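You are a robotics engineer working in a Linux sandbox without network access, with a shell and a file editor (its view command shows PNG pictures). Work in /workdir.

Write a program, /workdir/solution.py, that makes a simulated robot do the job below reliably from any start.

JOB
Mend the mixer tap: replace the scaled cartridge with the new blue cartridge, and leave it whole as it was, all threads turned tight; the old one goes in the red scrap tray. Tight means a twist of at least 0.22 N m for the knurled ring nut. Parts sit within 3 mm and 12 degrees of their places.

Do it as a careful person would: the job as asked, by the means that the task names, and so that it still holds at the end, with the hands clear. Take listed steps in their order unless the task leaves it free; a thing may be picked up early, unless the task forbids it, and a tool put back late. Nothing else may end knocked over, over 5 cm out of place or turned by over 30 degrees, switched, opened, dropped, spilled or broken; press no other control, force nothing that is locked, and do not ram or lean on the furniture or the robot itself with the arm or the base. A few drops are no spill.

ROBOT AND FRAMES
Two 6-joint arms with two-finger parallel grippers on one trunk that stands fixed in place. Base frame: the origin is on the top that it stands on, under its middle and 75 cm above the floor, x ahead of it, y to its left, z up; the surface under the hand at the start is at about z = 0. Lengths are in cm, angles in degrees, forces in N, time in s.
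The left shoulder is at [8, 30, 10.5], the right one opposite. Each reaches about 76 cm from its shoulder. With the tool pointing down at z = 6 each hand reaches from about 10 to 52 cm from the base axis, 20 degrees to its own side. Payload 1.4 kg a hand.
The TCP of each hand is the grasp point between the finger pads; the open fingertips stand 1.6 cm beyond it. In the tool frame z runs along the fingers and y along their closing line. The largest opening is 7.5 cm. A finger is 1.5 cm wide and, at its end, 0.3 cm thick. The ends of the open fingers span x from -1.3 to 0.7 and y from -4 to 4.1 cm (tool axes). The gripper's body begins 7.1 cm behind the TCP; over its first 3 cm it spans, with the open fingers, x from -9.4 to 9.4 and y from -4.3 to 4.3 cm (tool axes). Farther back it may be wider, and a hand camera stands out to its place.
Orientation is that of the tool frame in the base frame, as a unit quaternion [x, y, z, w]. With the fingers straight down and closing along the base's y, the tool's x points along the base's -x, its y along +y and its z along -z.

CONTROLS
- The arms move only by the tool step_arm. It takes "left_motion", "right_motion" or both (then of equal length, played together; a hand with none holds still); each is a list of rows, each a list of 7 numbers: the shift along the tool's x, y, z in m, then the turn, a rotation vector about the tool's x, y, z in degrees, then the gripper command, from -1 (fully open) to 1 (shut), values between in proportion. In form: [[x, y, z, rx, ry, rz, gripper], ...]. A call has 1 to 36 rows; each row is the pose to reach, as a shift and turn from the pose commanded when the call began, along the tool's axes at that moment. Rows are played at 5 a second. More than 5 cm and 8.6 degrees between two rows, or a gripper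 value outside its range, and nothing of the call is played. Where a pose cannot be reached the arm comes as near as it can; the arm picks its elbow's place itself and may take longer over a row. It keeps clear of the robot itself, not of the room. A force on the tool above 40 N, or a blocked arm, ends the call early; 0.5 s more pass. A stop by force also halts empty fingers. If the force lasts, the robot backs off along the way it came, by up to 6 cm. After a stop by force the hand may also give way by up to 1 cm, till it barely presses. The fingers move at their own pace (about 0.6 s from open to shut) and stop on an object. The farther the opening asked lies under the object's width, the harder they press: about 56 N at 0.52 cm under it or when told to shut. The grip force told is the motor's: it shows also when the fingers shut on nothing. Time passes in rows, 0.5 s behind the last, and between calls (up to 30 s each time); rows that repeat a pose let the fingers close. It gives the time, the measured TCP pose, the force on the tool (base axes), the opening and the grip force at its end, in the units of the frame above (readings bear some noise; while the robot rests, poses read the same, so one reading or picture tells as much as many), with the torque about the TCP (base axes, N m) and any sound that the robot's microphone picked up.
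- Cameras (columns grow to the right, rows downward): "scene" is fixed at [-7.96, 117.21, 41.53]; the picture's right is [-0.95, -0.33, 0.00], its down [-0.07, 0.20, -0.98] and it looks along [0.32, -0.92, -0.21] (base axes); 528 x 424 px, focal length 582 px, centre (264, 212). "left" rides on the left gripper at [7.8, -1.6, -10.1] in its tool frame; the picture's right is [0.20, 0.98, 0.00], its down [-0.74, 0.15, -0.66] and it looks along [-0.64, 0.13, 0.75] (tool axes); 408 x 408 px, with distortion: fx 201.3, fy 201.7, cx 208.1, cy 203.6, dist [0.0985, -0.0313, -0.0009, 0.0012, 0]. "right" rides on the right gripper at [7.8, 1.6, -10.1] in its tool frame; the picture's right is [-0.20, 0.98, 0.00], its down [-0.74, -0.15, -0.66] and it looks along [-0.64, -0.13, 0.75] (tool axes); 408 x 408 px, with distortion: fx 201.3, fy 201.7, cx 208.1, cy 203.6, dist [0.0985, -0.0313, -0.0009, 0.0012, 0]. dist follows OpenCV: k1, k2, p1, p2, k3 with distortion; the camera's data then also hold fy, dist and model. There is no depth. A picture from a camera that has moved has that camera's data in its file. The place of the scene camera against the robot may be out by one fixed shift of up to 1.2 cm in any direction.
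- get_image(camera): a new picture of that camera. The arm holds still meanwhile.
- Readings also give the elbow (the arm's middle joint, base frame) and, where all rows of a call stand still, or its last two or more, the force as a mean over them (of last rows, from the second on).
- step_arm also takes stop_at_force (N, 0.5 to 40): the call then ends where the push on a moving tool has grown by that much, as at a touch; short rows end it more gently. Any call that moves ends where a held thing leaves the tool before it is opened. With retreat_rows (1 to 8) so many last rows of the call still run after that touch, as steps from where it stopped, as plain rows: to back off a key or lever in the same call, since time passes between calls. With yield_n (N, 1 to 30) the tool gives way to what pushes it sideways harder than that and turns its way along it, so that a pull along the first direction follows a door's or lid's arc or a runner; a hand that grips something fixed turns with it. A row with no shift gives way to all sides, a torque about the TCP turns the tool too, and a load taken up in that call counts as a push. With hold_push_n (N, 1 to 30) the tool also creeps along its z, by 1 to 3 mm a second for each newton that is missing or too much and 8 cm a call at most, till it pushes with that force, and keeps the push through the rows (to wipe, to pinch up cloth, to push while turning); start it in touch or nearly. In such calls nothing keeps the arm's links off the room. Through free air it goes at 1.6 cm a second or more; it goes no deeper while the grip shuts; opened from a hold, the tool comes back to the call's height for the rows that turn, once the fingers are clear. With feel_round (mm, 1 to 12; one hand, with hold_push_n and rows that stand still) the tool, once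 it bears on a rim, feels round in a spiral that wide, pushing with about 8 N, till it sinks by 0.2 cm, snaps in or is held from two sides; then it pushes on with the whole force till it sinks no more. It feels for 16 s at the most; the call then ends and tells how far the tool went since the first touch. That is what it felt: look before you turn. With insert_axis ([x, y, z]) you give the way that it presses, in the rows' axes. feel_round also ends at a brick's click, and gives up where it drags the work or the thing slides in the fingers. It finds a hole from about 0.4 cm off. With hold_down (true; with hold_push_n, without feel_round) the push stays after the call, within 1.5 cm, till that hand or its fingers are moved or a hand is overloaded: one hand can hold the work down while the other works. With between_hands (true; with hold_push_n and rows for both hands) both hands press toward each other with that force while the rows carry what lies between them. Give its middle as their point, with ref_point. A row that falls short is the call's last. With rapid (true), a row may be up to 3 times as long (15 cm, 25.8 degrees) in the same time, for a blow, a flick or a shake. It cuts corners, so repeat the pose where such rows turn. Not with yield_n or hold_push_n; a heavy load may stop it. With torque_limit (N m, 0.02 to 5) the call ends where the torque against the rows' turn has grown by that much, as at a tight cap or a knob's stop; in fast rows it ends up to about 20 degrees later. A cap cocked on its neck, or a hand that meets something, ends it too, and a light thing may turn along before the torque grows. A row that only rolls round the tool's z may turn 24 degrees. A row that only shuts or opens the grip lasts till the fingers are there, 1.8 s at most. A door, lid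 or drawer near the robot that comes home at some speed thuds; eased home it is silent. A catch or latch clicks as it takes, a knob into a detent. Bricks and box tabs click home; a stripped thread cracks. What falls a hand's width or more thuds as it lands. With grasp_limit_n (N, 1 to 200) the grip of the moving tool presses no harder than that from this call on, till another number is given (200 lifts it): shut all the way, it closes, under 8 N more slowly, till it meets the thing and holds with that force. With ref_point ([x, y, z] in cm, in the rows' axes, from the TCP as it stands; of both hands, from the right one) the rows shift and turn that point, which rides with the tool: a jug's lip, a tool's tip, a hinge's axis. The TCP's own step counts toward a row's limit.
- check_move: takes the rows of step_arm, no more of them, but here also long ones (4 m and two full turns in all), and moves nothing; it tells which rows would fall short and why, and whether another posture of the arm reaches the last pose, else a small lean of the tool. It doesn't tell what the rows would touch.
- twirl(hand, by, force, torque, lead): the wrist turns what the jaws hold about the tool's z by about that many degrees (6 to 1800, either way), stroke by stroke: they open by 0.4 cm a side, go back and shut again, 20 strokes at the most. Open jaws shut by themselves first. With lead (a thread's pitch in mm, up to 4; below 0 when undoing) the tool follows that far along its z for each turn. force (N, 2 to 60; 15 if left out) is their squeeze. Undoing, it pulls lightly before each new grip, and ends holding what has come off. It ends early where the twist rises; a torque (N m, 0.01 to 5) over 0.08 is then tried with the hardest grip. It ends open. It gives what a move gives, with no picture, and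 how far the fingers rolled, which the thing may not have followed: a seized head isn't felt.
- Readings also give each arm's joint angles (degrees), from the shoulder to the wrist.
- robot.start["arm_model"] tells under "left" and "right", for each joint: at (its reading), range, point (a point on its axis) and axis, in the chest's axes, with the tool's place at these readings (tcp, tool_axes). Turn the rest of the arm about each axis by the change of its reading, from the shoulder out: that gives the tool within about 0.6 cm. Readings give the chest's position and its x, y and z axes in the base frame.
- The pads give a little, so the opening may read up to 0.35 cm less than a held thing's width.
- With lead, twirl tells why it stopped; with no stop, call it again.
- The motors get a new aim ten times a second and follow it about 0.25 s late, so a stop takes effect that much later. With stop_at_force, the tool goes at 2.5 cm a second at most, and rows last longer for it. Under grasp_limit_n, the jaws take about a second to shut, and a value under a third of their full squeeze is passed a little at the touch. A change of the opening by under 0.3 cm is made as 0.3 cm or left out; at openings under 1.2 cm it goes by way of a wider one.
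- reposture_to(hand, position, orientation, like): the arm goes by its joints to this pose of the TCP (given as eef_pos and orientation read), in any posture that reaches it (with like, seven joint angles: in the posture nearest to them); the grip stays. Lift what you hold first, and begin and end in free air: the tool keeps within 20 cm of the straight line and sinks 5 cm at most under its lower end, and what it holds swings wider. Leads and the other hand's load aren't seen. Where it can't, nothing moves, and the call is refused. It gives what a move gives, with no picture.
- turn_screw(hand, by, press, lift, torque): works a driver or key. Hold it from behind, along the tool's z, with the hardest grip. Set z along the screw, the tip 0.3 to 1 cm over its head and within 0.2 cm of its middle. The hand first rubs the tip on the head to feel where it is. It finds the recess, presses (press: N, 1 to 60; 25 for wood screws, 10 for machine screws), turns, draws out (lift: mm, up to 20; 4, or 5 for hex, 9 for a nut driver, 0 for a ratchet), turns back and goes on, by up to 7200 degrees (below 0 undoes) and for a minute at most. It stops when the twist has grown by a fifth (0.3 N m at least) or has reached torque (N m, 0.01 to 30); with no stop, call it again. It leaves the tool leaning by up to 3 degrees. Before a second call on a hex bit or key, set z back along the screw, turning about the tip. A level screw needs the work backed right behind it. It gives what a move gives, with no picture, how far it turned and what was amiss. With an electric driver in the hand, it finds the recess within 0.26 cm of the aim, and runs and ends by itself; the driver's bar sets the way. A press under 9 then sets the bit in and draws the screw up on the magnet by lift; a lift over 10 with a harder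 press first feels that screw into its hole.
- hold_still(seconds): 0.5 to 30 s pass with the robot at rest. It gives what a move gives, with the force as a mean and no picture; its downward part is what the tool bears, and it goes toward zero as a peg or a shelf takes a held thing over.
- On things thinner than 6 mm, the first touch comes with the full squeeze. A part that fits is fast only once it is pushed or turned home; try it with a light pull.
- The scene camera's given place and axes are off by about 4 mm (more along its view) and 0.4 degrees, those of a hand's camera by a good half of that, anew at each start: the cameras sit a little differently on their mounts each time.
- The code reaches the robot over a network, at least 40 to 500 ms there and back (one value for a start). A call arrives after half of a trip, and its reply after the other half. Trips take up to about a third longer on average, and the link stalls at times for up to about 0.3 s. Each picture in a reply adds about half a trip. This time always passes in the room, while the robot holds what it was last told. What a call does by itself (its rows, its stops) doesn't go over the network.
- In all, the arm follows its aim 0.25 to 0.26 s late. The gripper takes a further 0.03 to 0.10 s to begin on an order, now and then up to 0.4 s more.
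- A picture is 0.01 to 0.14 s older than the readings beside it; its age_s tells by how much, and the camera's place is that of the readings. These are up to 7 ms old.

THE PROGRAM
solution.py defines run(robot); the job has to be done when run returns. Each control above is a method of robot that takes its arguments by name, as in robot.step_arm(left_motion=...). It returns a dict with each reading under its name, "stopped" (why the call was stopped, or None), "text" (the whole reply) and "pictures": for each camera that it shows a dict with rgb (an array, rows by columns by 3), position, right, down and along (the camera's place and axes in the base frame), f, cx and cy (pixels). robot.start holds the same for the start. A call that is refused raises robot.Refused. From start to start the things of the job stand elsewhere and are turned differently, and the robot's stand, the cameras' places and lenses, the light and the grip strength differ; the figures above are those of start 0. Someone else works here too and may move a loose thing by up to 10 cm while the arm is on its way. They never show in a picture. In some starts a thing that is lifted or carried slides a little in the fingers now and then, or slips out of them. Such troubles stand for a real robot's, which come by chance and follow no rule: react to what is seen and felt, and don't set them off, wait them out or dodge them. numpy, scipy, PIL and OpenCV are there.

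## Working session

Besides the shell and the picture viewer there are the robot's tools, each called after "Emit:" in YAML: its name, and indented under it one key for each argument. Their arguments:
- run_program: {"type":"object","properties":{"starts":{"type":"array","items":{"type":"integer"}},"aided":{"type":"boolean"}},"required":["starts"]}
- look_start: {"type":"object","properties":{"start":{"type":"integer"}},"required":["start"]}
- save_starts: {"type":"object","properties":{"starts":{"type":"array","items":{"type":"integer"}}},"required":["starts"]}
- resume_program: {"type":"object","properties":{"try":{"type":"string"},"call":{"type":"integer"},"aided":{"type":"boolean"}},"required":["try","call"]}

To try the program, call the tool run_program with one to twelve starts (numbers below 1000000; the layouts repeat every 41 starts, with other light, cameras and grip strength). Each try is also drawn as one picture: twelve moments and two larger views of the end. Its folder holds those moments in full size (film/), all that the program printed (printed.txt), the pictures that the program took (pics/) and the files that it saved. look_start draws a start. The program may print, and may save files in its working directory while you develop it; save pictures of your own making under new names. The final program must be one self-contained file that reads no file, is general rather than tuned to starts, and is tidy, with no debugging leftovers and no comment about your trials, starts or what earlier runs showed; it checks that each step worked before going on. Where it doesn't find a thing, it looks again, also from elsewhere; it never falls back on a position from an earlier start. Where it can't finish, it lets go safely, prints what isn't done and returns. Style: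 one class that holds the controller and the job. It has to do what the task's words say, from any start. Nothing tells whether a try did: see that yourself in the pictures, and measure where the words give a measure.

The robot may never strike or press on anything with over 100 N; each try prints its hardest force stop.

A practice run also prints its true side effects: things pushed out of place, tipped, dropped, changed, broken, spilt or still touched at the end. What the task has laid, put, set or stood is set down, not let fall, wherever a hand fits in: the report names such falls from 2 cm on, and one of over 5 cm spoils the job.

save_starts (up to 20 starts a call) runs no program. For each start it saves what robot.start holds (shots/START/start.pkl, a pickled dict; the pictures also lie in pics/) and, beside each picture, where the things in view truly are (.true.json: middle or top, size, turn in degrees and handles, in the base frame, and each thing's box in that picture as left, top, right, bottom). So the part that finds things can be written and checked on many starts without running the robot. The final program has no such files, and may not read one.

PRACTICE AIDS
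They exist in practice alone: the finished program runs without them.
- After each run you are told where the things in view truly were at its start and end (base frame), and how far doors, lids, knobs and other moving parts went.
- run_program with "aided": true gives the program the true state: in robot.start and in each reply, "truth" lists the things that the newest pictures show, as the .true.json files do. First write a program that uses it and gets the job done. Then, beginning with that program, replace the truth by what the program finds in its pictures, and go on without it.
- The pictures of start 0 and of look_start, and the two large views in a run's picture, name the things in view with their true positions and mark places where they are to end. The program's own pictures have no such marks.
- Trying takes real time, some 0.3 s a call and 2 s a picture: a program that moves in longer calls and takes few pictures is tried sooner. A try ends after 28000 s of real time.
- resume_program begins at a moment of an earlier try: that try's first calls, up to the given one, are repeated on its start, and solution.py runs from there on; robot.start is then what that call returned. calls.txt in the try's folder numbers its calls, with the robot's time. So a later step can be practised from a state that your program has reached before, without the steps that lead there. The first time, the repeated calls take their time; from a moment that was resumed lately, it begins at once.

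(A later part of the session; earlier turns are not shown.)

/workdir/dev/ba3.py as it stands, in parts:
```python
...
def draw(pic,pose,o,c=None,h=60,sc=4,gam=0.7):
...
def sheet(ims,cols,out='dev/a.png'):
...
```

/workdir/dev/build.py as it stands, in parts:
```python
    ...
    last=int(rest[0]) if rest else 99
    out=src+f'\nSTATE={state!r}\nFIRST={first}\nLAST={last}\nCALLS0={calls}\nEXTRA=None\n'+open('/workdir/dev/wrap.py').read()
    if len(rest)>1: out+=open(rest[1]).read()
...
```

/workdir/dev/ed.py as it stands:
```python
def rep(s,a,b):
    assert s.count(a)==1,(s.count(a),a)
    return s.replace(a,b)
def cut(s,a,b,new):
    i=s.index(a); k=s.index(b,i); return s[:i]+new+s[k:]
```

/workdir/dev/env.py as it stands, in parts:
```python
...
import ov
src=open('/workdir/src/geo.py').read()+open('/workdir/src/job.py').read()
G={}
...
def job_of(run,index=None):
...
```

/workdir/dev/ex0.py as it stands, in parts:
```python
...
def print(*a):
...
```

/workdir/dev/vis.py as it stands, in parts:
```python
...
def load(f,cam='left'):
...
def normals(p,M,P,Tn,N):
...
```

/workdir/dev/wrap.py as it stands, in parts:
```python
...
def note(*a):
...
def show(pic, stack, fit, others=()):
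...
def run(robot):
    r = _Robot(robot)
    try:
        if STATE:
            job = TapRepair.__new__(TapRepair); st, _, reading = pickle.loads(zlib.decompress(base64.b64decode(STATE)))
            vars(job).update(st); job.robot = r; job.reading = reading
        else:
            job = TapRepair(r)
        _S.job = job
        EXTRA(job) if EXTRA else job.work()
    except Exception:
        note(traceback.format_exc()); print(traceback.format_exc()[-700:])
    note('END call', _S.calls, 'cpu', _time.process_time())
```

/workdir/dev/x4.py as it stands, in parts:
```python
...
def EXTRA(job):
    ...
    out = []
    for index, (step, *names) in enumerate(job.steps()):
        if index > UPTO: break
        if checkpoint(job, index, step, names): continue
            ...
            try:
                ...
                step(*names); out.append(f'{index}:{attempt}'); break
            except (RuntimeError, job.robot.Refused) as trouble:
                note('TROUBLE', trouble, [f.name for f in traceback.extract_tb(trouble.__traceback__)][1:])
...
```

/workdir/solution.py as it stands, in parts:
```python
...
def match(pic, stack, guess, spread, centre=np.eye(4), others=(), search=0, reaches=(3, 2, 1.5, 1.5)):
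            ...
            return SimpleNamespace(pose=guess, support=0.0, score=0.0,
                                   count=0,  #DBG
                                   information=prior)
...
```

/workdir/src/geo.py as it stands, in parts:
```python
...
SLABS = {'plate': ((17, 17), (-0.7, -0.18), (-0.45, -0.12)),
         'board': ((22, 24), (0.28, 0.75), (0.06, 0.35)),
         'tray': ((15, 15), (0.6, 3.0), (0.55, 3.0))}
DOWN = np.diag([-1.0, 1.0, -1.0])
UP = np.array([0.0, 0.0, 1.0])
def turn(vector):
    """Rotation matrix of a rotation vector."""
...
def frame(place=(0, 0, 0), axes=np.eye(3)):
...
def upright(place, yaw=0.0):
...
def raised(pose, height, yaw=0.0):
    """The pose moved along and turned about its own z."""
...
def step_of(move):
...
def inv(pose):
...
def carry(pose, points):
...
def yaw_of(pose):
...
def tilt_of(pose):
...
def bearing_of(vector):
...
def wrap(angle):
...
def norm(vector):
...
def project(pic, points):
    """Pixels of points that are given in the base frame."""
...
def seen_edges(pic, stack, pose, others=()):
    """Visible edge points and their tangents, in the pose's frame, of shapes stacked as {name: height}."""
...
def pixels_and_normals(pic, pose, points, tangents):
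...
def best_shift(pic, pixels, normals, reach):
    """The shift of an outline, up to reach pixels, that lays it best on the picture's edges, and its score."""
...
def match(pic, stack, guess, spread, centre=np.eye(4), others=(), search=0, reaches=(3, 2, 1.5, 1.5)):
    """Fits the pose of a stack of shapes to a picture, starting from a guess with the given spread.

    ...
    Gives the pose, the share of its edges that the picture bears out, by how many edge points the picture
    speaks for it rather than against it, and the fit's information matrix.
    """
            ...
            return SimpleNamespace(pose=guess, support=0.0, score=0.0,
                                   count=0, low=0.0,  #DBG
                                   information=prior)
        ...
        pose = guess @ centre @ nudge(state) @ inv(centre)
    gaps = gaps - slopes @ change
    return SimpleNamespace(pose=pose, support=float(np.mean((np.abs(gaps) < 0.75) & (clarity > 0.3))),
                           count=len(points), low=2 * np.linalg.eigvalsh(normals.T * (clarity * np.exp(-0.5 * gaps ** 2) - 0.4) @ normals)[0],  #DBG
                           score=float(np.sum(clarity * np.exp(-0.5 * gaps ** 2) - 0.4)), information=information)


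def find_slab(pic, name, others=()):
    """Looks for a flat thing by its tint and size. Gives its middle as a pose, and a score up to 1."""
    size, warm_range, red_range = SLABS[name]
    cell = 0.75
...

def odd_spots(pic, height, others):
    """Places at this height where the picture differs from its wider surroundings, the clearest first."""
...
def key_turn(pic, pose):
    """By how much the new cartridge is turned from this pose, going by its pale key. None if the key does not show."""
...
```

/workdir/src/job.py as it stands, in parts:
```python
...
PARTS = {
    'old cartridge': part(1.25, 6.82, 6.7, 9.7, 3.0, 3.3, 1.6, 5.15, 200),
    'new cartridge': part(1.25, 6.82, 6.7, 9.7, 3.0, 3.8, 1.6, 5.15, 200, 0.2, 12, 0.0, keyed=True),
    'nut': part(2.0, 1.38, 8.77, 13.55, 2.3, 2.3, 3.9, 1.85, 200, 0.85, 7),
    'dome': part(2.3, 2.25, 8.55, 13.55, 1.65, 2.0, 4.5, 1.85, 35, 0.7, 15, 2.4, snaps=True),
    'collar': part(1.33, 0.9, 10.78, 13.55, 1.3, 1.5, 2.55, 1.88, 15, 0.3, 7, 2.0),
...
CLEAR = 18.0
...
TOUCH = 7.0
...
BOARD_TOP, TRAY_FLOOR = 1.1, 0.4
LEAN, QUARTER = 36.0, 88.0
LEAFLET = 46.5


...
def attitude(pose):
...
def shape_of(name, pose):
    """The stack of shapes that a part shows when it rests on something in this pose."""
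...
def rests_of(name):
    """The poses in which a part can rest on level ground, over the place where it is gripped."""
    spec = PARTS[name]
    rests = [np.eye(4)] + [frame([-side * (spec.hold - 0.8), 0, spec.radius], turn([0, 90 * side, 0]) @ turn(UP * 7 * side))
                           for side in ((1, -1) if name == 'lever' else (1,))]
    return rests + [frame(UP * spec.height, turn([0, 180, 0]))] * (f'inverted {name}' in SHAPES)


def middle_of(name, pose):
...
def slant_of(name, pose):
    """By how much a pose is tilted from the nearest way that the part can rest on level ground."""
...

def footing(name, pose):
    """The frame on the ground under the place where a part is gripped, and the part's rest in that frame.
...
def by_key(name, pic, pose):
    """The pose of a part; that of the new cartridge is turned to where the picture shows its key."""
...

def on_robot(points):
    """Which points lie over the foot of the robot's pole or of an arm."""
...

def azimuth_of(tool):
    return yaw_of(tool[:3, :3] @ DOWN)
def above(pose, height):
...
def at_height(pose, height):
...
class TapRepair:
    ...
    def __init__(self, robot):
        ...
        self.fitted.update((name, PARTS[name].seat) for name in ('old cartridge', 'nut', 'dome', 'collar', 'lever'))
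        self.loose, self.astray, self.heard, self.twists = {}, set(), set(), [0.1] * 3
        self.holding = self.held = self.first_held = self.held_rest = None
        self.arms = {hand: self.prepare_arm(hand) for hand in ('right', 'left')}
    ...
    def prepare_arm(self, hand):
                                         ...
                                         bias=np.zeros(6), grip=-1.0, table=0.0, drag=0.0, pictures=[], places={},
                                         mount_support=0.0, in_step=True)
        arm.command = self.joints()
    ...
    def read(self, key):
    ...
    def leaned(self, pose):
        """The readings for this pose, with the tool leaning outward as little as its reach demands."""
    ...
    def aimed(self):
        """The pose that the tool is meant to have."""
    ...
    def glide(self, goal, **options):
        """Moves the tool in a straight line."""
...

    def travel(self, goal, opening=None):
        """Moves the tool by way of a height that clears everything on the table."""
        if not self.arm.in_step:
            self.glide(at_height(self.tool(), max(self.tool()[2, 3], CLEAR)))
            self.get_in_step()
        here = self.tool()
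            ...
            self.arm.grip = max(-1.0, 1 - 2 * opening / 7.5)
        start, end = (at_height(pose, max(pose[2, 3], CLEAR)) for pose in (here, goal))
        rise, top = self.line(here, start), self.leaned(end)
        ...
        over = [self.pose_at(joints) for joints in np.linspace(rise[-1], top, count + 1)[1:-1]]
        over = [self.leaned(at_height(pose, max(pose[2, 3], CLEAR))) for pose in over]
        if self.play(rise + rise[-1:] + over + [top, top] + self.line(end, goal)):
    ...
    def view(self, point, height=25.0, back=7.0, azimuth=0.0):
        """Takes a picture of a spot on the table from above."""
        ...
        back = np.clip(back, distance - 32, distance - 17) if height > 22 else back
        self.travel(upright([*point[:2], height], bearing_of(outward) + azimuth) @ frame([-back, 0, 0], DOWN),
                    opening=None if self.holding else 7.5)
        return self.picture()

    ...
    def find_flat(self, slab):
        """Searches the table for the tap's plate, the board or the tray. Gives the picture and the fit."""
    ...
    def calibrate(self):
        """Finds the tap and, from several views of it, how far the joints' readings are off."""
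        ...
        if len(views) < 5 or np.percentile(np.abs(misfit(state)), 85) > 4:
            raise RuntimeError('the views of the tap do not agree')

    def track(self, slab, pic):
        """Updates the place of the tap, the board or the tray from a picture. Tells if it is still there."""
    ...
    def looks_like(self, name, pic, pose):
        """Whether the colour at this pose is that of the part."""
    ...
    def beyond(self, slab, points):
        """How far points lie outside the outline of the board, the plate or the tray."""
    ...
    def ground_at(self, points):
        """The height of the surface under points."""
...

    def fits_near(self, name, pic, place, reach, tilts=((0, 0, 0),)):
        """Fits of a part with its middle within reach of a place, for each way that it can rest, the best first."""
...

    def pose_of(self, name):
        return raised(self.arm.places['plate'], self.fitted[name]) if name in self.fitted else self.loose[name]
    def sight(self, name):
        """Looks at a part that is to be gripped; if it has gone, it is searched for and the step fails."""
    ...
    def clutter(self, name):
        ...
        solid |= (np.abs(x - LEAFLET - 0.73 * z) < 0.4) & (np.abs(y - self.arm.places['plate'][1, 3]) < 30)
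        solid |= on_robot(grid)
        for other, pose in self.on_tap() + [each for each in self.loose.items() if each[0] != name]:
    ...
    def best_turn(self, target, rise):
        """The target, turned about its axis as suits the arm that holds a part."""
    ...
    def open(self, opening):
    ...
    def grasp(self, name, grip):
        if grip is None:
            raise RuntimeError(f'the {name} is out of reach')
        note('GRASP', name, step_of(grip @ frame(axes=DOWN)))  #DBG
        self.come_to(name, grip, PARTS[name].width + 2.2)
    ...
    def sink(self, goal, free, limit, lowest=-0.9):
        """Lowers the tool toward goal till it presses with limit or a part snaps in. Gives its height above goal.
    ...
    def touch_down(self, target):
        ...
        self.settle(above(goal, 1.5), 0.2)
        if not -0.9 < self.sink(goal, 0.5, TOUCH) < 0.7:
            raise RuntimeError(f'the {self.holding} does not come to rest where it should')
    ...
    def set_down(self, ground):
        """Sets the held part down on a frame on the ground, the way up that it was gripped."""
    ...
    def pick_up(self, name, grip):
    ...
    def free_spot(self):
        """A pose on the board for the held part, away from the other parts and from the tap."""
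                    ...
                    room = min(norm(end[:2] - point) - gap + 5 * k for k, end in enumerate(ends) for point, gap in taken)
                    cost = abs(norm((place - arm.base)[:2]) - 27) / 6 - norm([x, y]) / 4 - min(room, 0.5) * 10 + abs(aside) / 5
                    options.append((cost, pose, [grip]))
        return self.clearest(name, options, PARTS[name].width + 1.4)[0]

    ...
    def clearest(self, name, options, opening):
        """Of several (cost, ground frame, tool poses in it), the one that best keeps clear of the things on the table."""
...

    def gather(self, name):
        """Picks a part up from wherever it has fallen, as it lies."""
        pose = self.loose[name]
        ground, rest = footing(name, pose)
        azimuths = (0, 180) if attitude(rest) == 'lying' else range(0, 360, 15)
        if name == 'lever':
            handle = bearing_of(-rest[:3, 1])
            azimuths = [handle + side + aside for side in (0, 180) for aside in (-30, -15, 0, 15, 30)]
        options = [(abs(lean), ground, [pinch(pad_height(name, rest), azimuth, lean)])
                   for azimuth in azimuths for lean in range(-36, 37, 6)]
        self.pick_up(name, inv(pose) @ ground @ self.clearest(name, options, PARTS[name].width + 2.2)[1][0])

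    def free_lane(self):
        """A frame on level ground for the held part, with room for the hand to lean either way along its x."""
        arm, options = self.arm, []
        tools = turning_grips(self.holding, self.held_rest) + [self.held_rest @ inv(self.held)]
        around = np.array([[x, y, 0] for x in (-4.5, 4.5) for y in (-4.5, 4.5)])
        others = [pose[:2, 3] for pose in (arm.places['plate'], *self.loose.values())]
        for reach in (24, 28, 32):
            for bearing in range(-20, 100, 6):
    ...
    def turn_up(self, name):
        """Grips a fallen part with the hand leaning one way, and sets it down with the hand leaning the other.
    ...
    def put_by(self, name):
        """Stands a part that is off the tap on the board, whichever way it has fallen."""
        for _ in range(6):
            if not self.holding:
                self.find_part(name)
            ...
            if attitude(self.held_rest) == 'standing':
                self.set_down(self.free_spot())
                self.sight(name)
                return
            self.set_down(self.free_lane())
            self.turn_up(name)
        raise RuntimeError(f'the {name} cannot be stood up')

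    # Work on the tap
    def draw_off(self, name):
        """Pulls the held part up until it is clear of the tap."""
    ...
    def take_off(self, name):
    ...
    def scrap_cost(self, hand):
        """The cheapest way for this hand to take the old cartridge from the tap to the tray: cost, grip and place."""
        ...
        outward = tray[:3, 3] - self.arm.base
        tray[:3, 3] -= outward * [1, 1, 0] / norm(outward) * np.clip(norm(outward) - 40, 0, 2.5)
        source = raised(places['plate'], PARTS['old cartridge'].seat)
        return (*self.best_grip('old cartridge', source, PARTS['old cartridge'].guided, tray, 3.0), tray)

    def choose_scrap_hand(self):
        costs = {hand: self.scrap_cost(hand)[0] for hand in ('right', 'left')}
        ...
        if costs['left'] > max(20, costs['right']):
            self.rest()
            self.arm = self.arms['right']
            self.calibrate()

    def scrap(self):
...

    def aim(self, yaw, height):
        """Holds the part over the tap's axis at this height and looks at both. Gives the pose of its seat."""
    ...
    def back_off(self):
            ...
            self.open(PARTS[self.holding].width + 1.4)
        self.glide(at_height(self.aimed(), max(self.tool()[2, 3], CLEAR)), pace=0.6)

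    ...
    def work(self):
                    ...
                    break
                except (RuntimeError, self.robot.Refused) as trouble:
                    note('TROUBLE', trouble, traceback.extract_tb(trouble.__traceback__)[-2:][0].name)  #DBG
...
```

```bash
cd /workdir/dev && cat > /tmp/an.py <<'EOF'
import pickle,numpy as np,collections
R=pickle.load(open('/tmp/rec2_0.pkl','rb'))+pickle.load(open('/tmp/rec2_1.pkl','rb'))
by=collections.defaultdict(list)
for r in R: by[(r[2],r[0],r[1])].append(r)
for name in ('lever','collar','dome','nut','old cartridge','new cartridge'):
    print('==',name); F=[];T=[]
    for k,v in sorted(by.items()):
        if k[0]!=name: continue
        g=[r for r in v if r[4]=='G']; t=[r for r in v if r[4]=='T']; f=[r for r in v if r[4]=='F' and r[8] and r[3][0]<46.5]; w=[r for r in v if r[4]=='W']
        if f: F.append((max(r[5] for r in f),max(r[6] for r in f)))
        if g:
            b=max(t,key=lambda r:r[5]) if t else None
            T.append(f"{k[1][-2:]}/{k[2]} d{g[0][10]:.0f} t{g[0][9]} z{g[0][3][2]:.0f}: "+(f"{b[5]:.0f}/{b[6]:.0f}{'' if b[8] else 'X'}" if b else 'none')+(f" w{max(r[5] for r in w):.0f}/{max(r[6] for r in w):.0f}" if w else ''))
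    print(' | '.join(T))
    F=np.array(F); print('false max per pic: score',np.round(np.sort(F[:,0])[::-1]).astype(int),'low',np.round(np.sort(F[:,1])[::-1]).astype(int)) if len(F) else 0
EOF
python3 /tmp/an.py
```

```text
== lever
41/64 d27 t0 z1: 15/7X w19/3 | 43/63 d27 t0 z2: 52/30 w23/1 | 43/64 d28 t0 z2: 58/29 w40/15 | 45/68 d28 t0 z2: 43/15X w36/14 | 45/70 d27 t0 z2: 45/22X w26/11 | 47/64 d28 t180 z1: 42/26 w22/0 | 47/65 d27 t180 z1: 2/-3X w10/0 | 42/19 d30 t0 z1: 25/6 w14/-1 | 44/20 d28 t0 z2: 42/25 w27/0 | 46/19 d38 t180 z1: 30/22 w19/10 | 46/34 d30 t90 z3: 29/15 w14/6 | 46/39 d30 t90 z3: 40/10 w23/16 | 46/44 d32 t0 z1: 40/16 w18/7 | 48/19 d29 t180 z1: none | 48/26 d30 t180 z1: none | 48/27 d32 t180 z1: none | 48/31 d28 t180 z1: none | 48/38 d27 t180 z1: none | 48/42 d23 t180 z1: 37/13 w22/-1
false max per pic: score [36 33 33 29 29 28 28 28 26 25 24 23 18 18 18 18 15 14 12] low [14 13 12 11 10  8  7  7  7  6  5  5  4  2  2  2  1 -3 -4]
== collar
41/62 d28 t0 z2: 47/41 w12/6 | 43/62 d28 t0 z2: 59/55 w24/22 | 45/65 d27 t0 z2: 24/22 w5/3 | 45/66 d28 t0 z2: 53/45 | 45/67 d30 t0 z2: 53/49 w21/19 | 47/63 d29 t0 z2: 39/37 w13/13 | 47/64 d34 t0 z2: 32/29 w22/18 | 47/65 d28 t0 z2: 44/34 w12/7 | 42/37 d30 t0 z2: 49/46 w16/11 | 44/29 d31 t0 z0: 54/47 w25/23 | 46/60 d29 t0 z2: 55/53 w20/18 | 48/128 d30 t0 z2: 57/53 w23/20
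== dome
41/62 d27 t180 z2: 36/25 w26/16 | 41/63 d28 t180 z2: 27/25 w29/27 | 41/65 d26 t180 z2: 38/37 w20/17 | 43/62 d25 t0 z2: 38/26 w21/12 | 43/63 d28 t0 z2: 49/45 w35/33 | 43/64 d29 t0 z2: 45/32 w33/23 | 43/66 d30 t0 z2: 44/31 w36/26 | 45/66 d28 t0 z2: 50/45 w28/22 | 45/67 d28 t0 z2: 51/50 w23/20 | 47/61 d28 t0 z2: 44/29 w11/6 | 47/63 d28 t0 z2: 48/44 w17/11 | 42/46 d30 t0 z2: 52/46 w26/22 | 42/54 d29 t0 z2: 53/49 w25/23 | 44/44 d22 t10 z11: 11/9 w12/10 | 44/51 d18 t10 z11: 10/7 w12/7 | 44/52 d28 t10 z11: 12/9 w15/10 | 44/59 d28 t10 z11: 8/7 w18/14 | 44/66 d23 t10 z11: none | 44/67 d34 t10 z11: 9/2X w7/5 | 46/69 d21 t40 z12: none w9/5 | 46/76 d23 t40 z12: none w12/8 | 46/80 d16 t40 z12: none | 46/81 d26 t40 z12: none w12/11 | 46/88 d25 t40 z12: none w11/5 | 46/95 d29 t40 z12: none w12/8 | 48/143 d29 t180 z2: 48/44 w38/36 | 48/155 d27 t90 z3: 20/7 w6/0 | 48/160 d28 t0 z2: 50/47 w26/22
false max per pic: score [34 27 25 24 20 20 19 19 18 18 17 16 15 14 13 12 12 10 10 10  9  9  9  8
  2  1  0 -2] low [15 12 11 10  8  8  7  7  7  6  5  5  4  3  3  3  3  3  3  1  1  0  0 -1
 -4 -5 -6 -9]
== nut
41/63 d31 t180 z2: 45/42 w20/14 | 41/65 d28 t180 z2: 35/27 w19/12 | 43/66 d28 t180 z2: 69/62 w32/30 | 45/69 d28 t180 z2: 53/51 w26/25 | 47/62 d28 t0 z2: 41/31 w26/9 | 42/82 d30 t0 z2: 40/38 w14/4 | 48/185 d23 t180 z1: 42/22 w12/7
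false max per pic: score [17 14 10 10  9  6  3  1  0  0 -2 -7] low [  5   3   2   0   0  -1  -4  -5  -8  -9  -9 -12]
== old cartridge
41/61 d27 t87 z2: -3/-3X w-10/-16 | 41/64 d28 t87 z2: 17/7 w-5/-7 | 43/61 d30 t90 z1: 49/38 w-10/-27 | 43/65 d28 t90 z1: 55/45 w-5/-12 | 45/68 d24 t0 z7: 41/20 | 45/69 d22 t0 z7: 35/21 w12/10 | 45/70 d23 t0 z7: 39/20 w13/6 | 47/62 d33 t90 z1: 33/28 w-6/-10 | 42/92 d28 t90 z2: 21/12 w-26/-41 | 48/216 d29 t90 z1: 20/13 w-14/-24
false max per pic: score [28 21 19 15 11  5  5 -3 -4 -5] low [ 18  17  16  13   5   3  -2 -11 -14 -14]
== new cartridge
41/61 d25 t0 z5: 53/30 w-6/-9 | 43/61 d28 t90 z1: 23/11 w1/-6 | 43/65 d29 t90 z1: 18/-8 w-20/-30 | 45/65 d28 t90 z1: 54/46 | 47/61 d25 t0 z4: 60/26 w3/-2 | 42/10 d31 t0 z4: 16/7 w12/10 | 42/107 d28 t0 z4: 47/27 w3/-6 | 44/10 d31 t0 z4: 34/19 w23/18 | 44/182 d28 t90 z2: 21/2 w12/-3 | 44/187 d26 t90 z2: 22/2 w6/-9 | 44/192 d26 t90 z2: 24/6 w9/-3 | 44/197 d26 t90 z2: 24/7 w7/-7 | 44/202 d26 t90 z2: 25/5 w7/-10 | 46/10 d30 t0 z4: 56/26 w19/3 | 48/10 d30 t0 z4: 33/18 | 48/231 d32 t90 z1: 41/21 w-5/-8 | 48/238 d30 t90 z1: 44/25 w-0/-5 | 48/251 d27 t0 z3: none
false max per pic: score [ 26  24  23   8   7   4   0  -3  -6 -24] low [ 19  17   6   5  -1  -2 -10 -10 -11 -38]
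```

```bash
cd /workdir/dev && cat > /tmp/v.py <<'EOF'
import sys; sys.path.insert(0,'/workdir/dev')
from env import *
ims=[]
for run,n,key in (('019_start41',64,'lever'),('019_start45',68,'lever'),('019_start45',70,'lever'),('021_start42',19,'lever'),('019_start41',64,'scaled'),('021_start48',216,'scaled'),('021_start44',182,'blue'),('021_start48',155,'dome'),('021_start44',44,'dome'),('021_start46',69,'dome'),('021_start46',76,'dome'),('021_start46',39,'lever')):
    pic,d=load(run,n); t=[t for t in d['truth'] if key in t['name']][0]
    ims.append(draw(pic,{},None,[],2.5,50,f'{run[-2:]} {n}',project(pic,np.array([t['centre']]))[0],gain=1.1))
sheet(ims,4)
EOF
python3 /tmp/v.py
```

```text
(no output)
```

View /tmp/a.png

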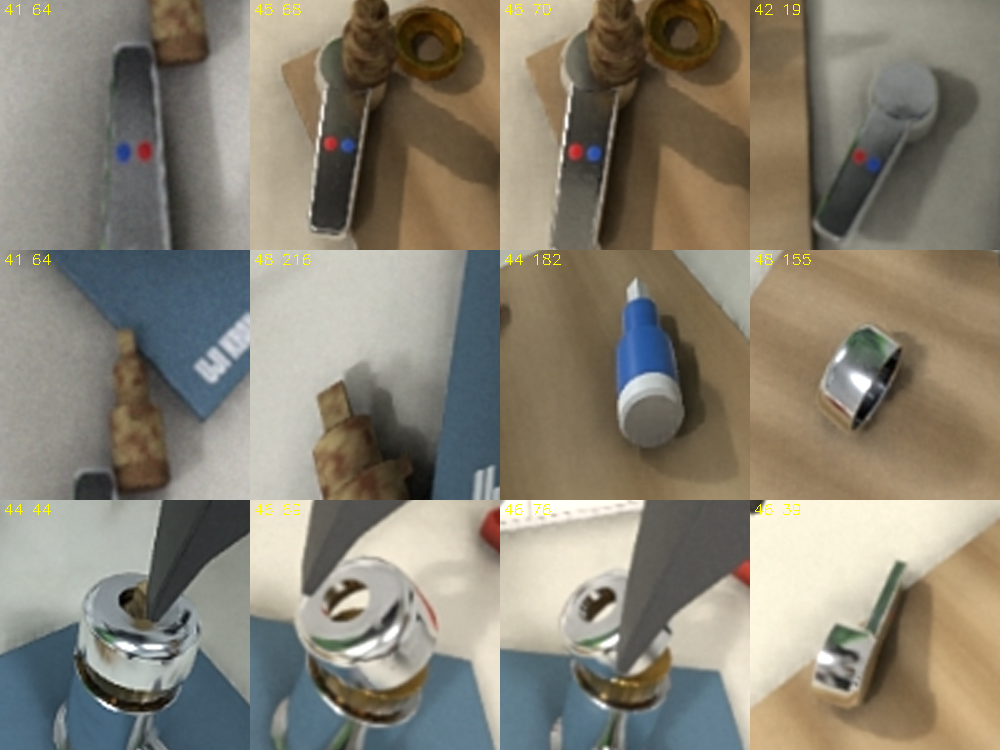

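```bash
cd /workdir && cat > /tmp/e.py <<'EOF'
import sys; sys.path.insert(0,'/workdir/dev')
from ed import *
g=open('/workdir/src/geo.py').read(); s=open('/workdir/src/job.py').read()
g=rep(g,"count=0, low=0.0,  #DBG","count=0,  #DBG")
g=cut(g,"    gaps = gaps - slopes @ change\n","\n\ndef find_slab","""    gaps = gaps - slopes @ change
    evidence = np.linalg.eigvalsh(normals.T * (clarity * np.exp(-0.5 * gaps ** 2) - 0.4) @ normals)
    return SimpleNamespace(pose=pose, support=float(np.mean((np.abs(gaps) < 0.75) & (clarity > 0.3))),
                           count=len(points),  #DBG
                           score=float(evidence @ [1.5, 0.5]), information=information)
""")
g=rep(g,"""    speaks for it rather than against it, and the fit's information matrix.""","""    speaks for it rather than against it (the weakest direction counts most), and the fit's information matrix.""")

s=rep(s,"def footing(name, pose):",'''def tilts(*angles):
    """No tilt, and tilts by these angles all the way round."""
    return [np.eye(4)] + [frame(axes=turn(turn(UP * way) @ [angle, 0, 0])) for angle in angles for way in range(0, 360, 45)]


def footing(name, pose):''')
s=cut(s,"def on_robot(points):","def azimuth_of","")
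s=rep(s,"solid |= on_robot(grid)","solid |= (np.hypot(x, y) < 7) | (np.hypot(x - 6, np.abs(y) - 30) < 4.5)")

s=rep(s,'''    def travel(self, goal, opening=None):
        """Moves the tool by way of a height that clears everything on the table."""
        if not self.arm.in_step:
            self.glide(at_height(self.tool(), max(self.tool()[2, 3], CLEAR)))
''','''    def at_arms_length(self, pose):
        """The pose, moved out from the arm's base as far as is needed to raise the hand there."""
        outward = (pose[:3, 3] - self.arm.base) * [1, 1, 0]
        return frame(outward * max(14 / norm(outward) - 1, 0)) @ pose

    def overhead(self, pose):
        return self.at_arms_length(at_height(pose, max(pose[2, 3], CLEAR)))

    def travel(self, goal, opening=None):
        """Moves the tool by way of a height that clears everything on the table."""
        if not self.arm.in_step:
            self.glide(self.overhead(self.tool()))
''')
s=rep(s,"start, end = (at_height(pose, max(pose[2, 3], CLEAR)) for pose in (here, goal))","start, end = self.overhead(here), self.overhead(goal)")
s=rep(s,"over = [self.leaned(at_height(pose, max(pose[2, 3], CLEAR))) for pose in over]","over = [self.leaned(self.overhead(pose)) for pose in over]")
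s=rep(s,"self.glide(at_height(self.aimed(), max(self.tool()[2, 3], CLEAR)), pace=0.6)","self.glide(self.overhead(self.aimed()), pace=0.6)")
s=rep(s,"""        self.travel(upright([*point[:2], height], bearing_of(outward) + azimuth) @ frame([-back, 0, 0], DOWN),
                    opening=None if self.holding else 7.5)
""","""        pose = self.at_arms_length(upright([*point[:2], height], bearing_of(outward) + azimuth) @ frame([-back, 0, 0], DOWN))
        pose[:2, 3] = min(pose[0, 3], LEAFLET - 5), max(pose[1, 3], WALL + 13)
        self.travel(pose, opening=None if self.holding else 7.5)
""")
s=rep(s,"LEAFLET = 46.5\n","LEAFLET, WALL = 46.5, -44.0\n")

s=cut(s,"    def fits_near(self","    def pose_of(self",'''    def can_work_at(self, place):
        """Whether the hand gets to a place without meeting the robot or the leaflet."""
        x, y, base = *place[:2], self.arm.base
        return (6.5 < np.hypot(x - base[0], y - base[1]) < 53 and np.hypot(x - base[0], y + base[1]) > 22 and np.hypot(x, y) > 11
                and x < LEAFLET + 1 and y > WALL + 6 and (x > 8 or y > 42))

    def fits_near(self, name, pic, place, reach, *slants):
        """Fits of a part with its middle within reach of a place, for each way that it can rest, the best first."""
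        others, place = self.on_tap(), np.r_[place[:2], self.ground_at(place)]
        search, fits = int(1.2 * reach * pic.focal[0] / norm(pic.pose[:3, 3] - place)), []
        for rest in rests_of(name):
            stack, middle = shape_of(name.replace('new', 'old'), rest), middle_of(name, rest)
            centre, found = inv(rest) @ frame(middle), []
            for yaw in range(0, 360, 8) if name == 'lever' or attitude(rest) == 'lying' else (0,):
                guess = upright(place, yaw) @ frame(middle * [-1, -1, 0]) @ rest
                points, tangents = seen_edges(pic, stack, guess)
                found.append((best_shift(pic, *pixels_and_normals(pic, guess, points[::2], tangents[::2]), search)[1]
                              if len(points) > 30 else -1, guess))
            for _, guess in sorted(found, key=lambda each: -each[0])[:2]:
                pose = match(pic, stack, guess, (3, 3, 0.1, 0.5, 0.5, 5), centre, others, search).pose
                on_edge = above(pose, self.arm.table + BOARD_TOP / 2 - place[2])
                for guess in [pose] + [on_edge @ centre @ tilt @ inv(centre) for tilt in tilts(*slants)[1:]]:
                    fits.append(match(pic, stack, guess, (1, 1, 0.3, 2, 2, 5), centre, others, 2 if guess is pose else 6))
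        return sorted(fits, key=lambda each: -each.score)

    def fits_on_tap(self, name, pic):
        """Fits of a part that has fallen back onto the tap, level or askew, the best first."""
        spec, centre = PARTS[name], frame(UP * PARTS[name].height / 2)
        guesses = [raised(self.arm.places['plate'], height) @ centre @ tilt @ inv(centre)
                   for height in np.arange(spec.seat, spec.entry + 0.1, 0.75) for tilt in tilts(16, 34)]
        return sorted((match(pic, shape_of(name, guess), guess, (0.4, 0.4, 0.3, 4, 4, 5), centre, self.on_tap(), 10)
                       for guess in guesses), key=lambda each: -each.score)

    def recognise(self, name, pics, place):
        """The pose of a part near a place that all these pictures bear out best, or None."""
        centre, best = frame(middle_of(name, np.eye(4))), (40.0, None)
        on_tap = norm(place[:2] - self.arm.places['plate'][:2, 3]) < 1
        slants = (12, 24) * any(abs(self.beyond(slab, place)) < 4 for slab in SLABS)
        for first in pics:
            guesses = self.fits_on_tap(name, first) if on_tap else self.fits_near(name, first, place, 2.0, *slants)
            for pose in (each.pose for rank, each in enumerate(guesses) if rank < 4 or slant_of(name, each.pose) < 5):
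                stack, fits = shape_of(name.replace('new', 'old'), pose), []
                for pic in pics * 2:
                    fits.append(match(pic, stack, pose, (0.3, 0.3, 0.3, 1.5, 1.5, 1.5), centre, self.on_tap(), 4))
                    pose = fits[-1].pose if fits[-1].support > 0.45 else pose
                views = [(pic, fit) for pic, fit in zip(pics, fits[3:]) if fit.support > 0.5 and self.looks_like(name, pic, fit.pose)]
                score = sum(fit.score for fit in fits[3:]) - min(slant_of(name, pose), 10)
                score += 20 * (name == 'collar' and attitude(pose) == 'standing')
                note('  hypothesis', middle_of(name, pose), 'tilt', tilt_of(pose), 'yaw', yaw_of(pose), [f's{each.support:.2f} e{each.score:.0f}' for each in fits[3:]], score, len(views))  #DBG
                if len(views) > 1 and score > best[0]:
                    best = score, sorted(views, key=lambda each: -each[1].score)
        if best[1] is None:
            return None
        pose = best[1][0][1].pose
        note('examined', name, middle_of(name, pose), 'tilt', tilt_of(pose), 'yaw', yaw_of(pose), 'score', best[0])  #DBG
        show(best[1][0][0], shape_of(name, pose), best[1][0][1], self.on_tap())  #DBG
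        if name == 'new cartridge' and attitude(pose) == 'standing':
            showing = [by_key(name, pic, fit.pose) for pic, fit in best[1] if key_turn(pic, fit.pose) is not None]
            return showing[0] if showing else raised(pose, 0, 180 - self.turned_away(pose))
        return pose

    def turned_away(self, pose):
        """By how much a part's key or handle is turned away from the arm's base."""
        return wrap(yaw_of(pose) + 90 - bearing_of(pose[:3, 3] - self.arm.base))

    def likely_places(self, name):
        """Looks over the table and yields places where a part may be, the clear ones at once and the doubtful ones last."""
        arm, last, tap = self.arm, self.loose[name][:3, 3], self.arm.places['plate'][:3, 3]
        spots = [carry(upright(arm.base, -np.sign(arm.base[1]) * bearing), [reach, 0, 0]) for reach, bearings in (
            (14, (60, 0, -60)), (25, (70, 40, 5, -30, -65, -100)), (39, (60, 35, 5, -25, -55))) for bearing in bearings]
        hints = [(25.0 if norm((last - tap)[:2]) < 12 else 20.0, tap)]
        for spot in [last] + sorted(filter(self.can_work_at, spots), key=lambda each: norm(each - last)):
            pic = self.view(spot, 19.0 if norm(spot - arm.base) > 18 else 12.5, 3.0)
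            for place in list(filter(self.can_work_at, odd_spots(pic, arm.table + 1.8, self.on_tap())))[:20]:
                fit = self.fits_near(name, pic, place, 3.5 if name == 'lever' else 2.5)[0]
                if fit.score > 7 and fit.support > 0.45 and self.looks_like(name, pic, fit.pose):
                    hints.append((fit.score + 8 * (norm(fit.pose[:2, 3] - last[:2]) < 6), middle_of(name, fit.pose)))
            hints.sort(key=lambda each: -each[0])
            note('search', name, spot, [(place, round(score)) for score, place in hints[:4]])  #DBG
            show(pic, {}, None, self.on_tap())  #DBG
            while hints and hints[0][0] > 21:
                yield hints.pop(0)[1]
        yield from (place for _, place in hints[:16])

    def find_part(self, name):
        """Searches for a part that is not where it was, looking at each likely place from three sides."""
        tap = self.arm.places['plate']
        tried = [middle_of(other, pose) for other, pose in self.loose.items() if other != name and other not in self.astray]
        for place in filter(self.can_work_at, self.likely_places(name)):
            if any(norm((place - other)[:2]) < 2 for other in tried):
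                continue
            tried.append(place)
            height = 18.0 if norm(place[:2] - tap[:2, 3]) < 18 else 12.5
            pics = [self.view(place, height, 3.0, azimuth) for azimuth in (0, 70, -70)]
            for pic in pics: show(pic, {name: 0.0}, SimpleNamespace(pose=upright(place), support=-1.0), self.on_tap())  #DBG
            pose = self.recognise(name, pics, place)
            if pose is not None:
                break
        else:
            raise LookupError(f'the {name} was not found')
        self.astray.discard(name)
        local = inv(tap) @ pose
        if norm(carry(local, UP)[:2]) < 0.4 and tilt_of(local) < 13:
            self.fitted[name] = max(local[2, 3], PARTS[name].seat)
            del self.loose[name]
            raise RuntimeError(f'the {name} has fallen onto the tap')
        self.loose[name] = pose
        if (tilt_of(pose) > 6 or self.beyond('board', pose[:3, 3]) > -PARTS[name].radius
                or PARTS[name].keyed and abs(self.turned_away(pose)) > 100):
            self.astray.add(name)

''')
s=rep(s,"""        if not -0.9 < self.sink(goal, 0.5, TOUCH) < 0.7:""","""        if not -1.8 < self.sink(goal, 0.5, TOUCH, -1.8) < 1.0:""")
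s=rep(s,"""- min(room, 0.5) * 10 + abs(aside) / 5
""","""- min(room, 0.5) * 10 + abs(aside) / 5
                    cost += max(abs(self.turned_away(pose)) - 30, 0) * PARTS[name].keyed
""")
s=rep(s,"""            raise RuntimeError(f'the {name} is out of reach')
        note('clearest'""","""            raise LookupError(f'the {name} is out of reach')
        note('clearest'""")
s=cut(s,"    def gather(self, name):","    def free_lane",'''    def gather(self, name):
        """Picks a part up from wherever it has fallen, as it lies, by a grip that has not failed before."""
        pose, options = self.loose[name], []
        ground, rest = footing(name, pose)
        if slant_of(name, pose) > 8:
            ground = pose @ inv(rest)
        azimuths = (0, 180) if attitude(rest) == 'lying' else range(0, 360, 15)
        if name == 'lever':
            azimuths = [bearing_of(rest[:3, 1]) + side + aside for side in (0, 180) for aside in range(-45, 46, 15)]
        for tool in (pinch(pad_height(name, rest), azimuth, lean) for azimuth in azimuths for lean in range(-36, 37, 6)):
            at = ground @ tool
            cost = (360 - tilt_of(tool) - tilt_of(at)) / 2 + 60 * abs(at[2, 1])
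            cost += 60 * sum(norm(step_of(inv(at) @ other) * [10, 10, 10, 1, 1, 1]) < 25 for other in self.tried_grips)
            options.append((cost, ground, [tool]))
        self.tried_grips.append(ground @ self.clearest(name, options, PARTS[name].width + 2.2)[1][0])
        self.pick_up(name, inv(pose) @ self.tried_grips[-1])
        self.tried_grips.clear()

''')
s=rep(s,"""        self.loose, self.astray, self.heard, self.twists = {}, set(), set(), [0.1] * 3
""","""        self.loose, self.astray, self.tried_grips = {}, set(), []
        self.heard, self.twists = set(), [0.1] * 3
""")
s=rep(s,"""                self.set_down(self.free_spot())
                self.sight(name)
                return
            self.set_down(self.free_lane())
            self.turn_up(name)
""","""                self.set_down(self.free_spot())
                if name != 'new cartridge' and abs(self.turned_away(self.sight(name))) * PARTS[name].keyed < 100:
                    return
            else:
                self.set_down(self.free_lane())
                self.turn_up(name)
""")
s=rep(s,"""        for _ in range(6):
            if not self.holding:""","""        for _ in range(8):
            if not self.holding:""")
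s=cut(s,"    def choose_scrap_hand(self):","    def aim(self",'''    def use_hand(self, hand):
        if self.arm.hand != hand:
            self.rest()
            self.arm = self.arms[hand]
        if not self.arm.calibrated:
            self.calibrate()

    def choose_scrap_hand(self):
        arm, costs = self.arm, {hand: self.scrap_cost(hand)[0] for hand in ('right', 'left')}
        note('scrap costs', costs)  #DBG
        self.arm = arm
        self.use_hand('right' if costs['left'] > max(20, costs['right']) else 'left')

    def scrap(self):
        name = 'old cartridge'
        self.use_hand(self.arm.hand)
        if name in self.fitted:
            self.find_flat('tray')
            self.grasp(name, self.scrap_cost(self.arm.hand)[1])
            self.draw_off(name)
        if not self.holding:
            try:
                self.find_part(name)
                self.gather(name)
            except LookupError:
                self.use_hand('right' if self.arm.hand == 'left' else 'left')
                raise
        self.find_flat('tray')
        self.set_down(self.best_turn(self.scrap_cost(self.arm.hand)[2], 3.0))
        self.sight(name)
        self.find_flat('tray')
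        if self.beyond('tray', middle_of(name, self.loose[name])) > -1.5:
            raise RuntimeError(f'the {name} is not in the tray')

''')
s=rep(s,"mount_support=0.0, in_step=True)","mount_support=0.0, in_step=True, calibrated=False)")
s=rep(s,"""            raise RuntimeError('the views of the tap do not agree')
""","""            raise RuntimeError('the views of the tap do not agree')
        arm.calibrated = True
""")
s=rep(s,"""        tray[:3, 3] -= outward * [1, 1, 0] / norm(outward) * np.clip(norm(outward) - 40, 0, 2.5)
""","""        tray[:3, 3] -= outward * [1, 1, 0] / norm(outward) * np.clip(norm(outward) - 40, 0, 2.5)
        tray[1, 3] += np.clip(WALL + 14 - tray[1, 3], 0, 2.5)
""")
s=rep(s,"""        spec = PARTS[name]
        if name in self.fitted:
            self.take_off(name)
        if self.holding or""","""        spec = PARTS[name]
        self.use_hand('left')
        if name in self.fitted:
            self.take_off(name)
        if self.holding or""")
s=rep(s,"""        self.rest()
        self.arm = self.arms['left']
        self.calibrate()
        self.loose""","""        self.use_hand('left')
        self.loose""")
s=rep(s,"except (RuntimeError, self.robot.Refused) as trouble:","except (RuntimeError, LookupError, self.robot.Refused) as trouble:")
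open('/workdir/src/geo.py','w').write(g); open('/workdir/src/job.py','w').write(s)
x=open('/workdir/dev/x4.py').read()
x=rep(x,"(RuntimeError, job.robot.Refused)","(RuntimeError, LookupError, job.robot.Refused)")
open('/workdir/dev/x4.py','w').write(x)
w=open('/workdir/dev/wrap.py').read()
w=rep(w,"job.reading = reading\n","job.reading = reading\n            vars(job).setdefault('tried_grips', [])\n            for a in job.arms.values(): vars(a).setdefault('calibrated', bool(a.offset.any()))\n")
open('/workdir/dev/wrap.py','w').write(w)
EOF
python3 /tmp/e.py && cat > dev/t7.py <<'EOF'
"""t7.py RUN:n ... : recognise on stored triples (first picture number n); n@tap uses the tap's place"""
from env import *
import time
NAMES={'mixer lever':'lever','red collar ring':'collar','dome cover':'dome','knurled ring nut':'nut','scaled cartridge':'old cartridge','blue cartridge':'new cartridge'}
H=[]
G['note']=lambda *a: H.append(a) if 'hypothesis' in a[0] else None
def triples(run):
    fs=sorted(glob.glob(f'/workdir/runs/{run}/fit*.pkl')); out=[]; cur=[]
    for f in fs:
        if f.endswith(('sea.pkl','boa.pkl','tra.pkl')): continue
        d=pickle.load(open(f,'rb'))
        if d['fit'] and d['fit']['support']==-1:
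            cur.append(int(f.split('fit')[-1][:3]))
            if len(cur)==3: out.append(cur[0]); cur=[]
    return out
def test(run,n,tap=False,ns=None,name=None):
    L=[load(run,k) for k in (ns or (n,n+1,n+2))]; d=L[0][1]; job=job_of(run,d['call']); name=name or list(d['stack'])[0]
    place=job.arm.places['plate'][:3,3] if tap else d['fit']['pose'][:3,3]
    if not job.can_work_at(place): return
    t=[t for t in d['truth'] if NAMES.get(t['name'])==name and norm(place[:2]-t['centre'][:2])<4.5]
    H.clear(); t0=time.time(); p=job.recognise(name,[l[0] for l in L],place)
    top=sorted(H,key=lambda h:-h[-2]); o=next((h for h in top if abs(h[3]-top[0][3])>45),None)
    print(run[-2:],n,name,'TRUE t%d'%t[0]['tilt'] if t else 'false','->',None if p is None else 't%.0f'%tilt_of(p),'| best %.0f v%d t%.0f'%(top[0][-2],top[0][-1],top[0][3]),'other %.0f t%.0f'%(o[-2],o[3]) if o else '','%.0fs'%(time.time()-t0),flush=True)
    return L,p
if __name__=='__main__':
    for run in sys.argv[1:]:
        seen=set()
        for n in triples(run):
            d=load(run,n)[1]; key=(list(d['stack'])[0],*np.round(d['fit']['pose'][:2,3]/3), tuple(t['tilt']//30 for t in d['truth'] if NAMES.get(t['name'])==list(d['stack'])[0]))
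            if key in seen: continue
            seen.add(key); test(run,n)
EOF
cd dev; export OMP_NUM_THREADS=1 OPENBLAS_NUM_THREADS=1; (timeout 560 python3 t7.py 021_start42 021_start48 > /tmp/r0.txt 2>&1 &) ; timeout 560 python3 t7.py 021_start46 021_start44; sleep 3; cat /tmp/r0.txt
```

```text
46 11 new cartridge TRUE t0 -> t0 | best 129 v3 t1 other -19 t90 4s
46 23 lever TRUE t180 -> t175 | best 111 v3 t175 other 33 t1 7s
46 35 lever TRUE t90 -> t90 | best 77 v2 t90 other 20 t179 19s
46 40 lever TRUE t90 -> t90 | best 61 v2 t90 other 35 t177 24s
46 45 lever TRUE t0 -> t1 | best 94 v3 t2 other 11 t92 8s
46 61 collar TRUE t0 -> t1 | best 179 v3 t1 other 36 t92 2s
46 77 dome false -> None | best -33 v0 t90 other -116 t0 3s
46 82 dome false -> None | best -28 v0 t88 other -103 t0 13s
46 85 dome false -> None | best -31 v0 t92 other -94 t1 13s
46 92 dome false -> None | best 0 v0 t0 other 0 t90 1s
46 104 dome false -> None | best -18 v0 t90 other -71 t0 11s
46 124 dome false -> None | best -11 v1 t79 other -78 t0 11s
46 140 dome false -> None | best -28 v1 t91 other -98 t0 3s
46 143 dome false -> None | best -30 v1 t83 other -97 t1 3s
44 11 new cartridge TRUE t0 -> t0 | best 138 v3 t1 other -52 t91 5s
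44 21 lever TRUE t0 -> t1 | best 88 v3 t1 other 9 t90 10s
44 30 collar TRUE t0 -> t0 | best 186 v3 t0 other 52 t93 16s
44 45 dome false -> None | best -14 v1 t90 other -68 t0 10s
44 48 dome false -> None | best -21 v0 t90 other -83 t0 12s
44 63 dome TRUE t10 -> None | best 17 v2 t180 other 12 t0 2s
44 69 dome false -> None | best 2 v0 t88 other -23 t2 3s
44 75 dome false -> None | best -11 v1 t92 other -93 t0 2s
44 78 dome false -> None | best -18 v1 t89 other -91 t0 3s
44 82 dome false -> None | best -24 v1 t94 other -83 t0 3s
44 93 dome TRUE t10 -> None | best -4 v1 t85 other -39 t179 13s
44 118 dome false -> None | best -4 v0 t115 other -40 t1 11s
44 210 new cartridge false -> None | best 7 v0 t92 other -55 t24 16s
42 11 new cartridge TRUE t0 -> t2 | best 99 v3 t2 other -60 t91 5s
42 20 lever false -> None | best -4 v0 t89 other -28 t178 25s
42 23 lever TRUE t0 -> t4 | best 52 v3 t5 other 8 t88 6s
42 38 collar TRUE t0 -> t1 | best 160 v3 t1 other 30 t91 2s
42 47 dome TRUE t0 -> t3 | best 140 v3 t3 other 71 t178 12s
42 83 nut TRUE t0 -> t0 | best 94 v3 t0 other -7 t177 4s
42 93 old cartridge TRUE t90 -> t90 | best 66 v3 t90 other -40 t6 14s
42 108 new cartridge TRUE t0 -> t1 | best 98 v3 t1 other -56 t90 16s
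48 11 new cartridge TRUE t0 -> t0 | best 138 v3 t1 other -39 t91 5s
48 20 lever false -> None | best 12 v0 t93 other -19 t0 10s
48 23 lever false -> None | best 20 v2 t98 other 8 t178 26s
48 28 lever false -> None | best -15 v0 t179 other -18 t76 28s
48 32 lever false -> None | best -25 v0 t112 other -47 t1 24s
48 35 lever false -> None | best -19 v0 t87 other -67 t0 23s
48 39 lever false -> None | best -37 v1 t90 other -48 t180 25s
```

```bash
cd /workdir/dev; sleep 60; tail -n +15 /tmp/r0.txt; cat > /tmp/v.py <<'EOF'
import sys; sys.path.insert(0,'/workdir/dev')
from t7 import *
ims=[]
for run,ns,name in (('021_start44',(63,64,65),'dome'),('021_start44',(44,51,59),'dome'),('021_start46',(69,76,80),'dome'),('021_start46',(81,88,76),'dome'),('021_start42',(47,48,49),'dome'),('021_start42',(47,48,49),'collar'),('021_start42',(47,48,49),'lever'),('021_start42',(93,94,95),'old cartridge'),('021_start42',(93,94,95),'nut')):
    L,p=test(run,ns[0],True,ns,name)
    if p is not None:
        job=job_of(run,L[0][1]['call']); print('   ',step_of(inv(job.arm.places['plate'])@p))
        ims+=[draw(l[0],shape_of(name,p),p,job.on_tap(),2.5,50,gain=1.1) for l in L]
sheet(ims,6)
EOF
OMP_NUM_THREADS=1 timeout 500 python3 /tmp/v.py
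```

```text
48 39 lever false -> None | best -37 v1 t90 other -48 t180 25s
48 47 lever false -> None | best -11 v0 t90 other -66 t1 26s
48 89 lever false -> None | best -25 v0 t85 other -49 t1 21s
48 92 lever false -> None | best -4 v0 t91 other -28 t0 22s
44 63 dome TRUE t10 -> t33 | best 58 v3 t33  15s
    [  0.42   0.43   9.55  23.97 -22.6    0.31]
44 44 dome TRUE t10 -> t9 | best 66 v3 t9  14s
    [ 0.05 -0.13  9.9  -8.27  2.37  0.09]
46 69 dome TRUE t40 -> t39 | best 57 v3 t39  15s
    [ -0.35   0.03  10.99   3.57 -39.09   1.04]
46 81 dome TRUE t40 -> None | best 31 v2 t38  12s
42 47 dome false -> None | best 21 v0 t13  14s
42 47 collar false -> None | best 18 v0 t1  7s
42 47 lever false -> None | best -28 v0 t3  7s
42 93 old cartridge false -> None | best -14 v1 t35  12s
42 93 nut false -> None | best 8 v2 t32  15s
```

View /tmp/a.png

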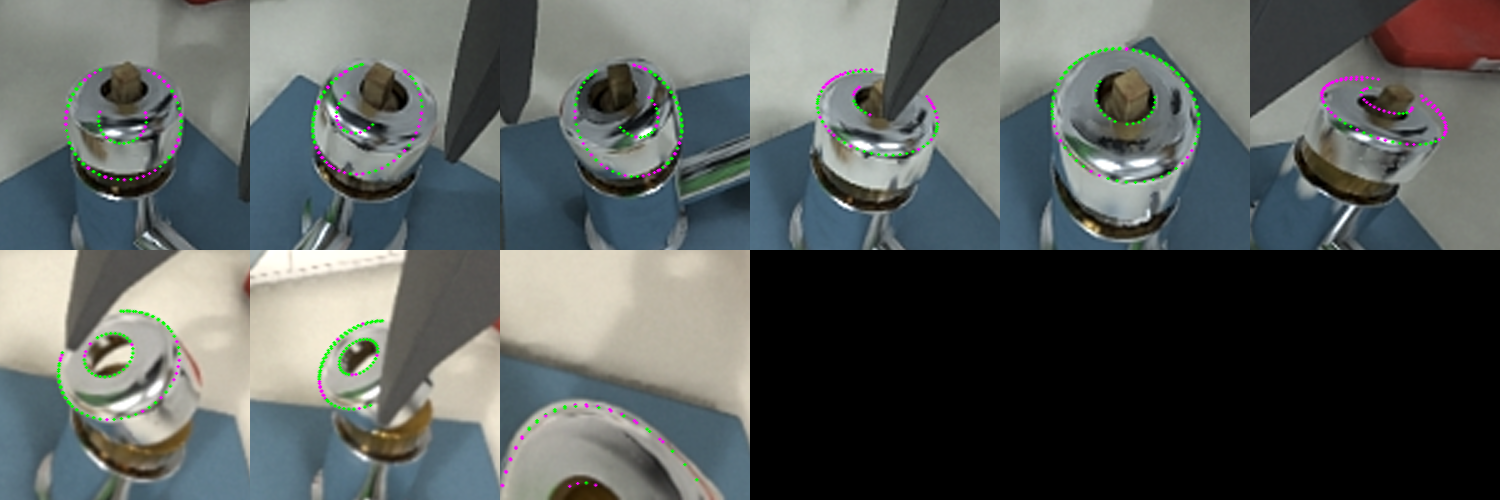

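```bash
cd /workdir/dev; python3 - <<'EOF'
from ed import *
s=open('/workdir/src/job.py').read()
s=rep(s,"match(pic, shape_of(name, guess), guess, (0.4, 0.4, 0.3, 4, 4, 5)","match(pic, {name: 0.0}, guess, (0.4, 0.4, 0.3, 4, 4, 5)")
s=rep(s,"""                stack, fits = shape_of(name.replace('new', 'old'), pose), []
""","""                stack, fits = {name: 0.0} if on_tap else shape_of(name.replace('new', 'old'), pose), []
""")
s=rep(s,"(40.0, None)","(36.0, None)")
open('/workdir/src/job.py','w').write(s)
EOF
sed -i 's/draw(l\[0\],shape_of(name,p)/draw(l[0],{name:0.0}/' /tmp/v.py; OMP_NUM_THREADS=1 timeout 500 python3 /tmp/v.py; tail -n +19 /tmp/r0.txt
```

```text
44 63 dome TRUE t10 -> t10 | best 78 v3 t10  15s
    [ 0.09 -0.12  9.9  -9.39  3.58 -0.04]
44 44 dome TRUE t10 -> t10 | best 70 v3 t10  13s
    [ 0.03 -0.12  9.85 -9.36  4.28 -0.6 ]
46 69 dome TRUE t40 -> t39 | best 57 v3 t40  18s
    [ -0.32  -0.11  11.07   1.06 -39.41   0.37]
46 81 dome TRUE t40 -> t38 | best 36 v2 t38  12s
    [ -0.31   0.17  11.06   0.33 -38.33   0.1 ]
42 47 dome false -> None | best 1 v0 t1  18s
42 47 collar false -> None | best 18 v0 t1  11s
42 47 lever false -> None | best -28 v0 t3  10s
42 93 old cartridge false -> None | best -14 v1 t35  14s
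42 93 nut false -> None | best 8 v2 t32  15s
48 96 lever false -> None | best 32 v3 t98 other 7 t180 20s
48 101 lever false -> None | best 13 v2 t95 other -27 t179 18s
48 129 collar TRUE t0 -> t1 | best 171 v3 t1 other 42 t89 13s
48 144 dome TRUE t180 -> t178 | best 143 v3 t178 other 102 t1 2s
48 156 dome TRUE t90 -> t88 | best 52 v2 t88 other 28 t176 3s
48 161 dome TRUE t0 -> t2 | best 140 v3 t2 other 91 t179 2s
48 189 nut false -> None | best -38 v1 t84 other -65 t0 13s
48 196 nut false -> None | best -36 v1 t94 other -98 t0 11s
48 207 nut false -> None | best -40 v0 t90 other -100 t0 12s
48 217 old cartridge TRUE t90 -> t88 | best 104 v3 t89 other -25 t3 15s
48 232 new cartridge TRUE t90 -> t88 | best 128 v3 t89 other -24 t2 14s
48 252 new cartridge TRUE t0 -> t2 | best 130 v3 t2 other -46 t89 3s
```

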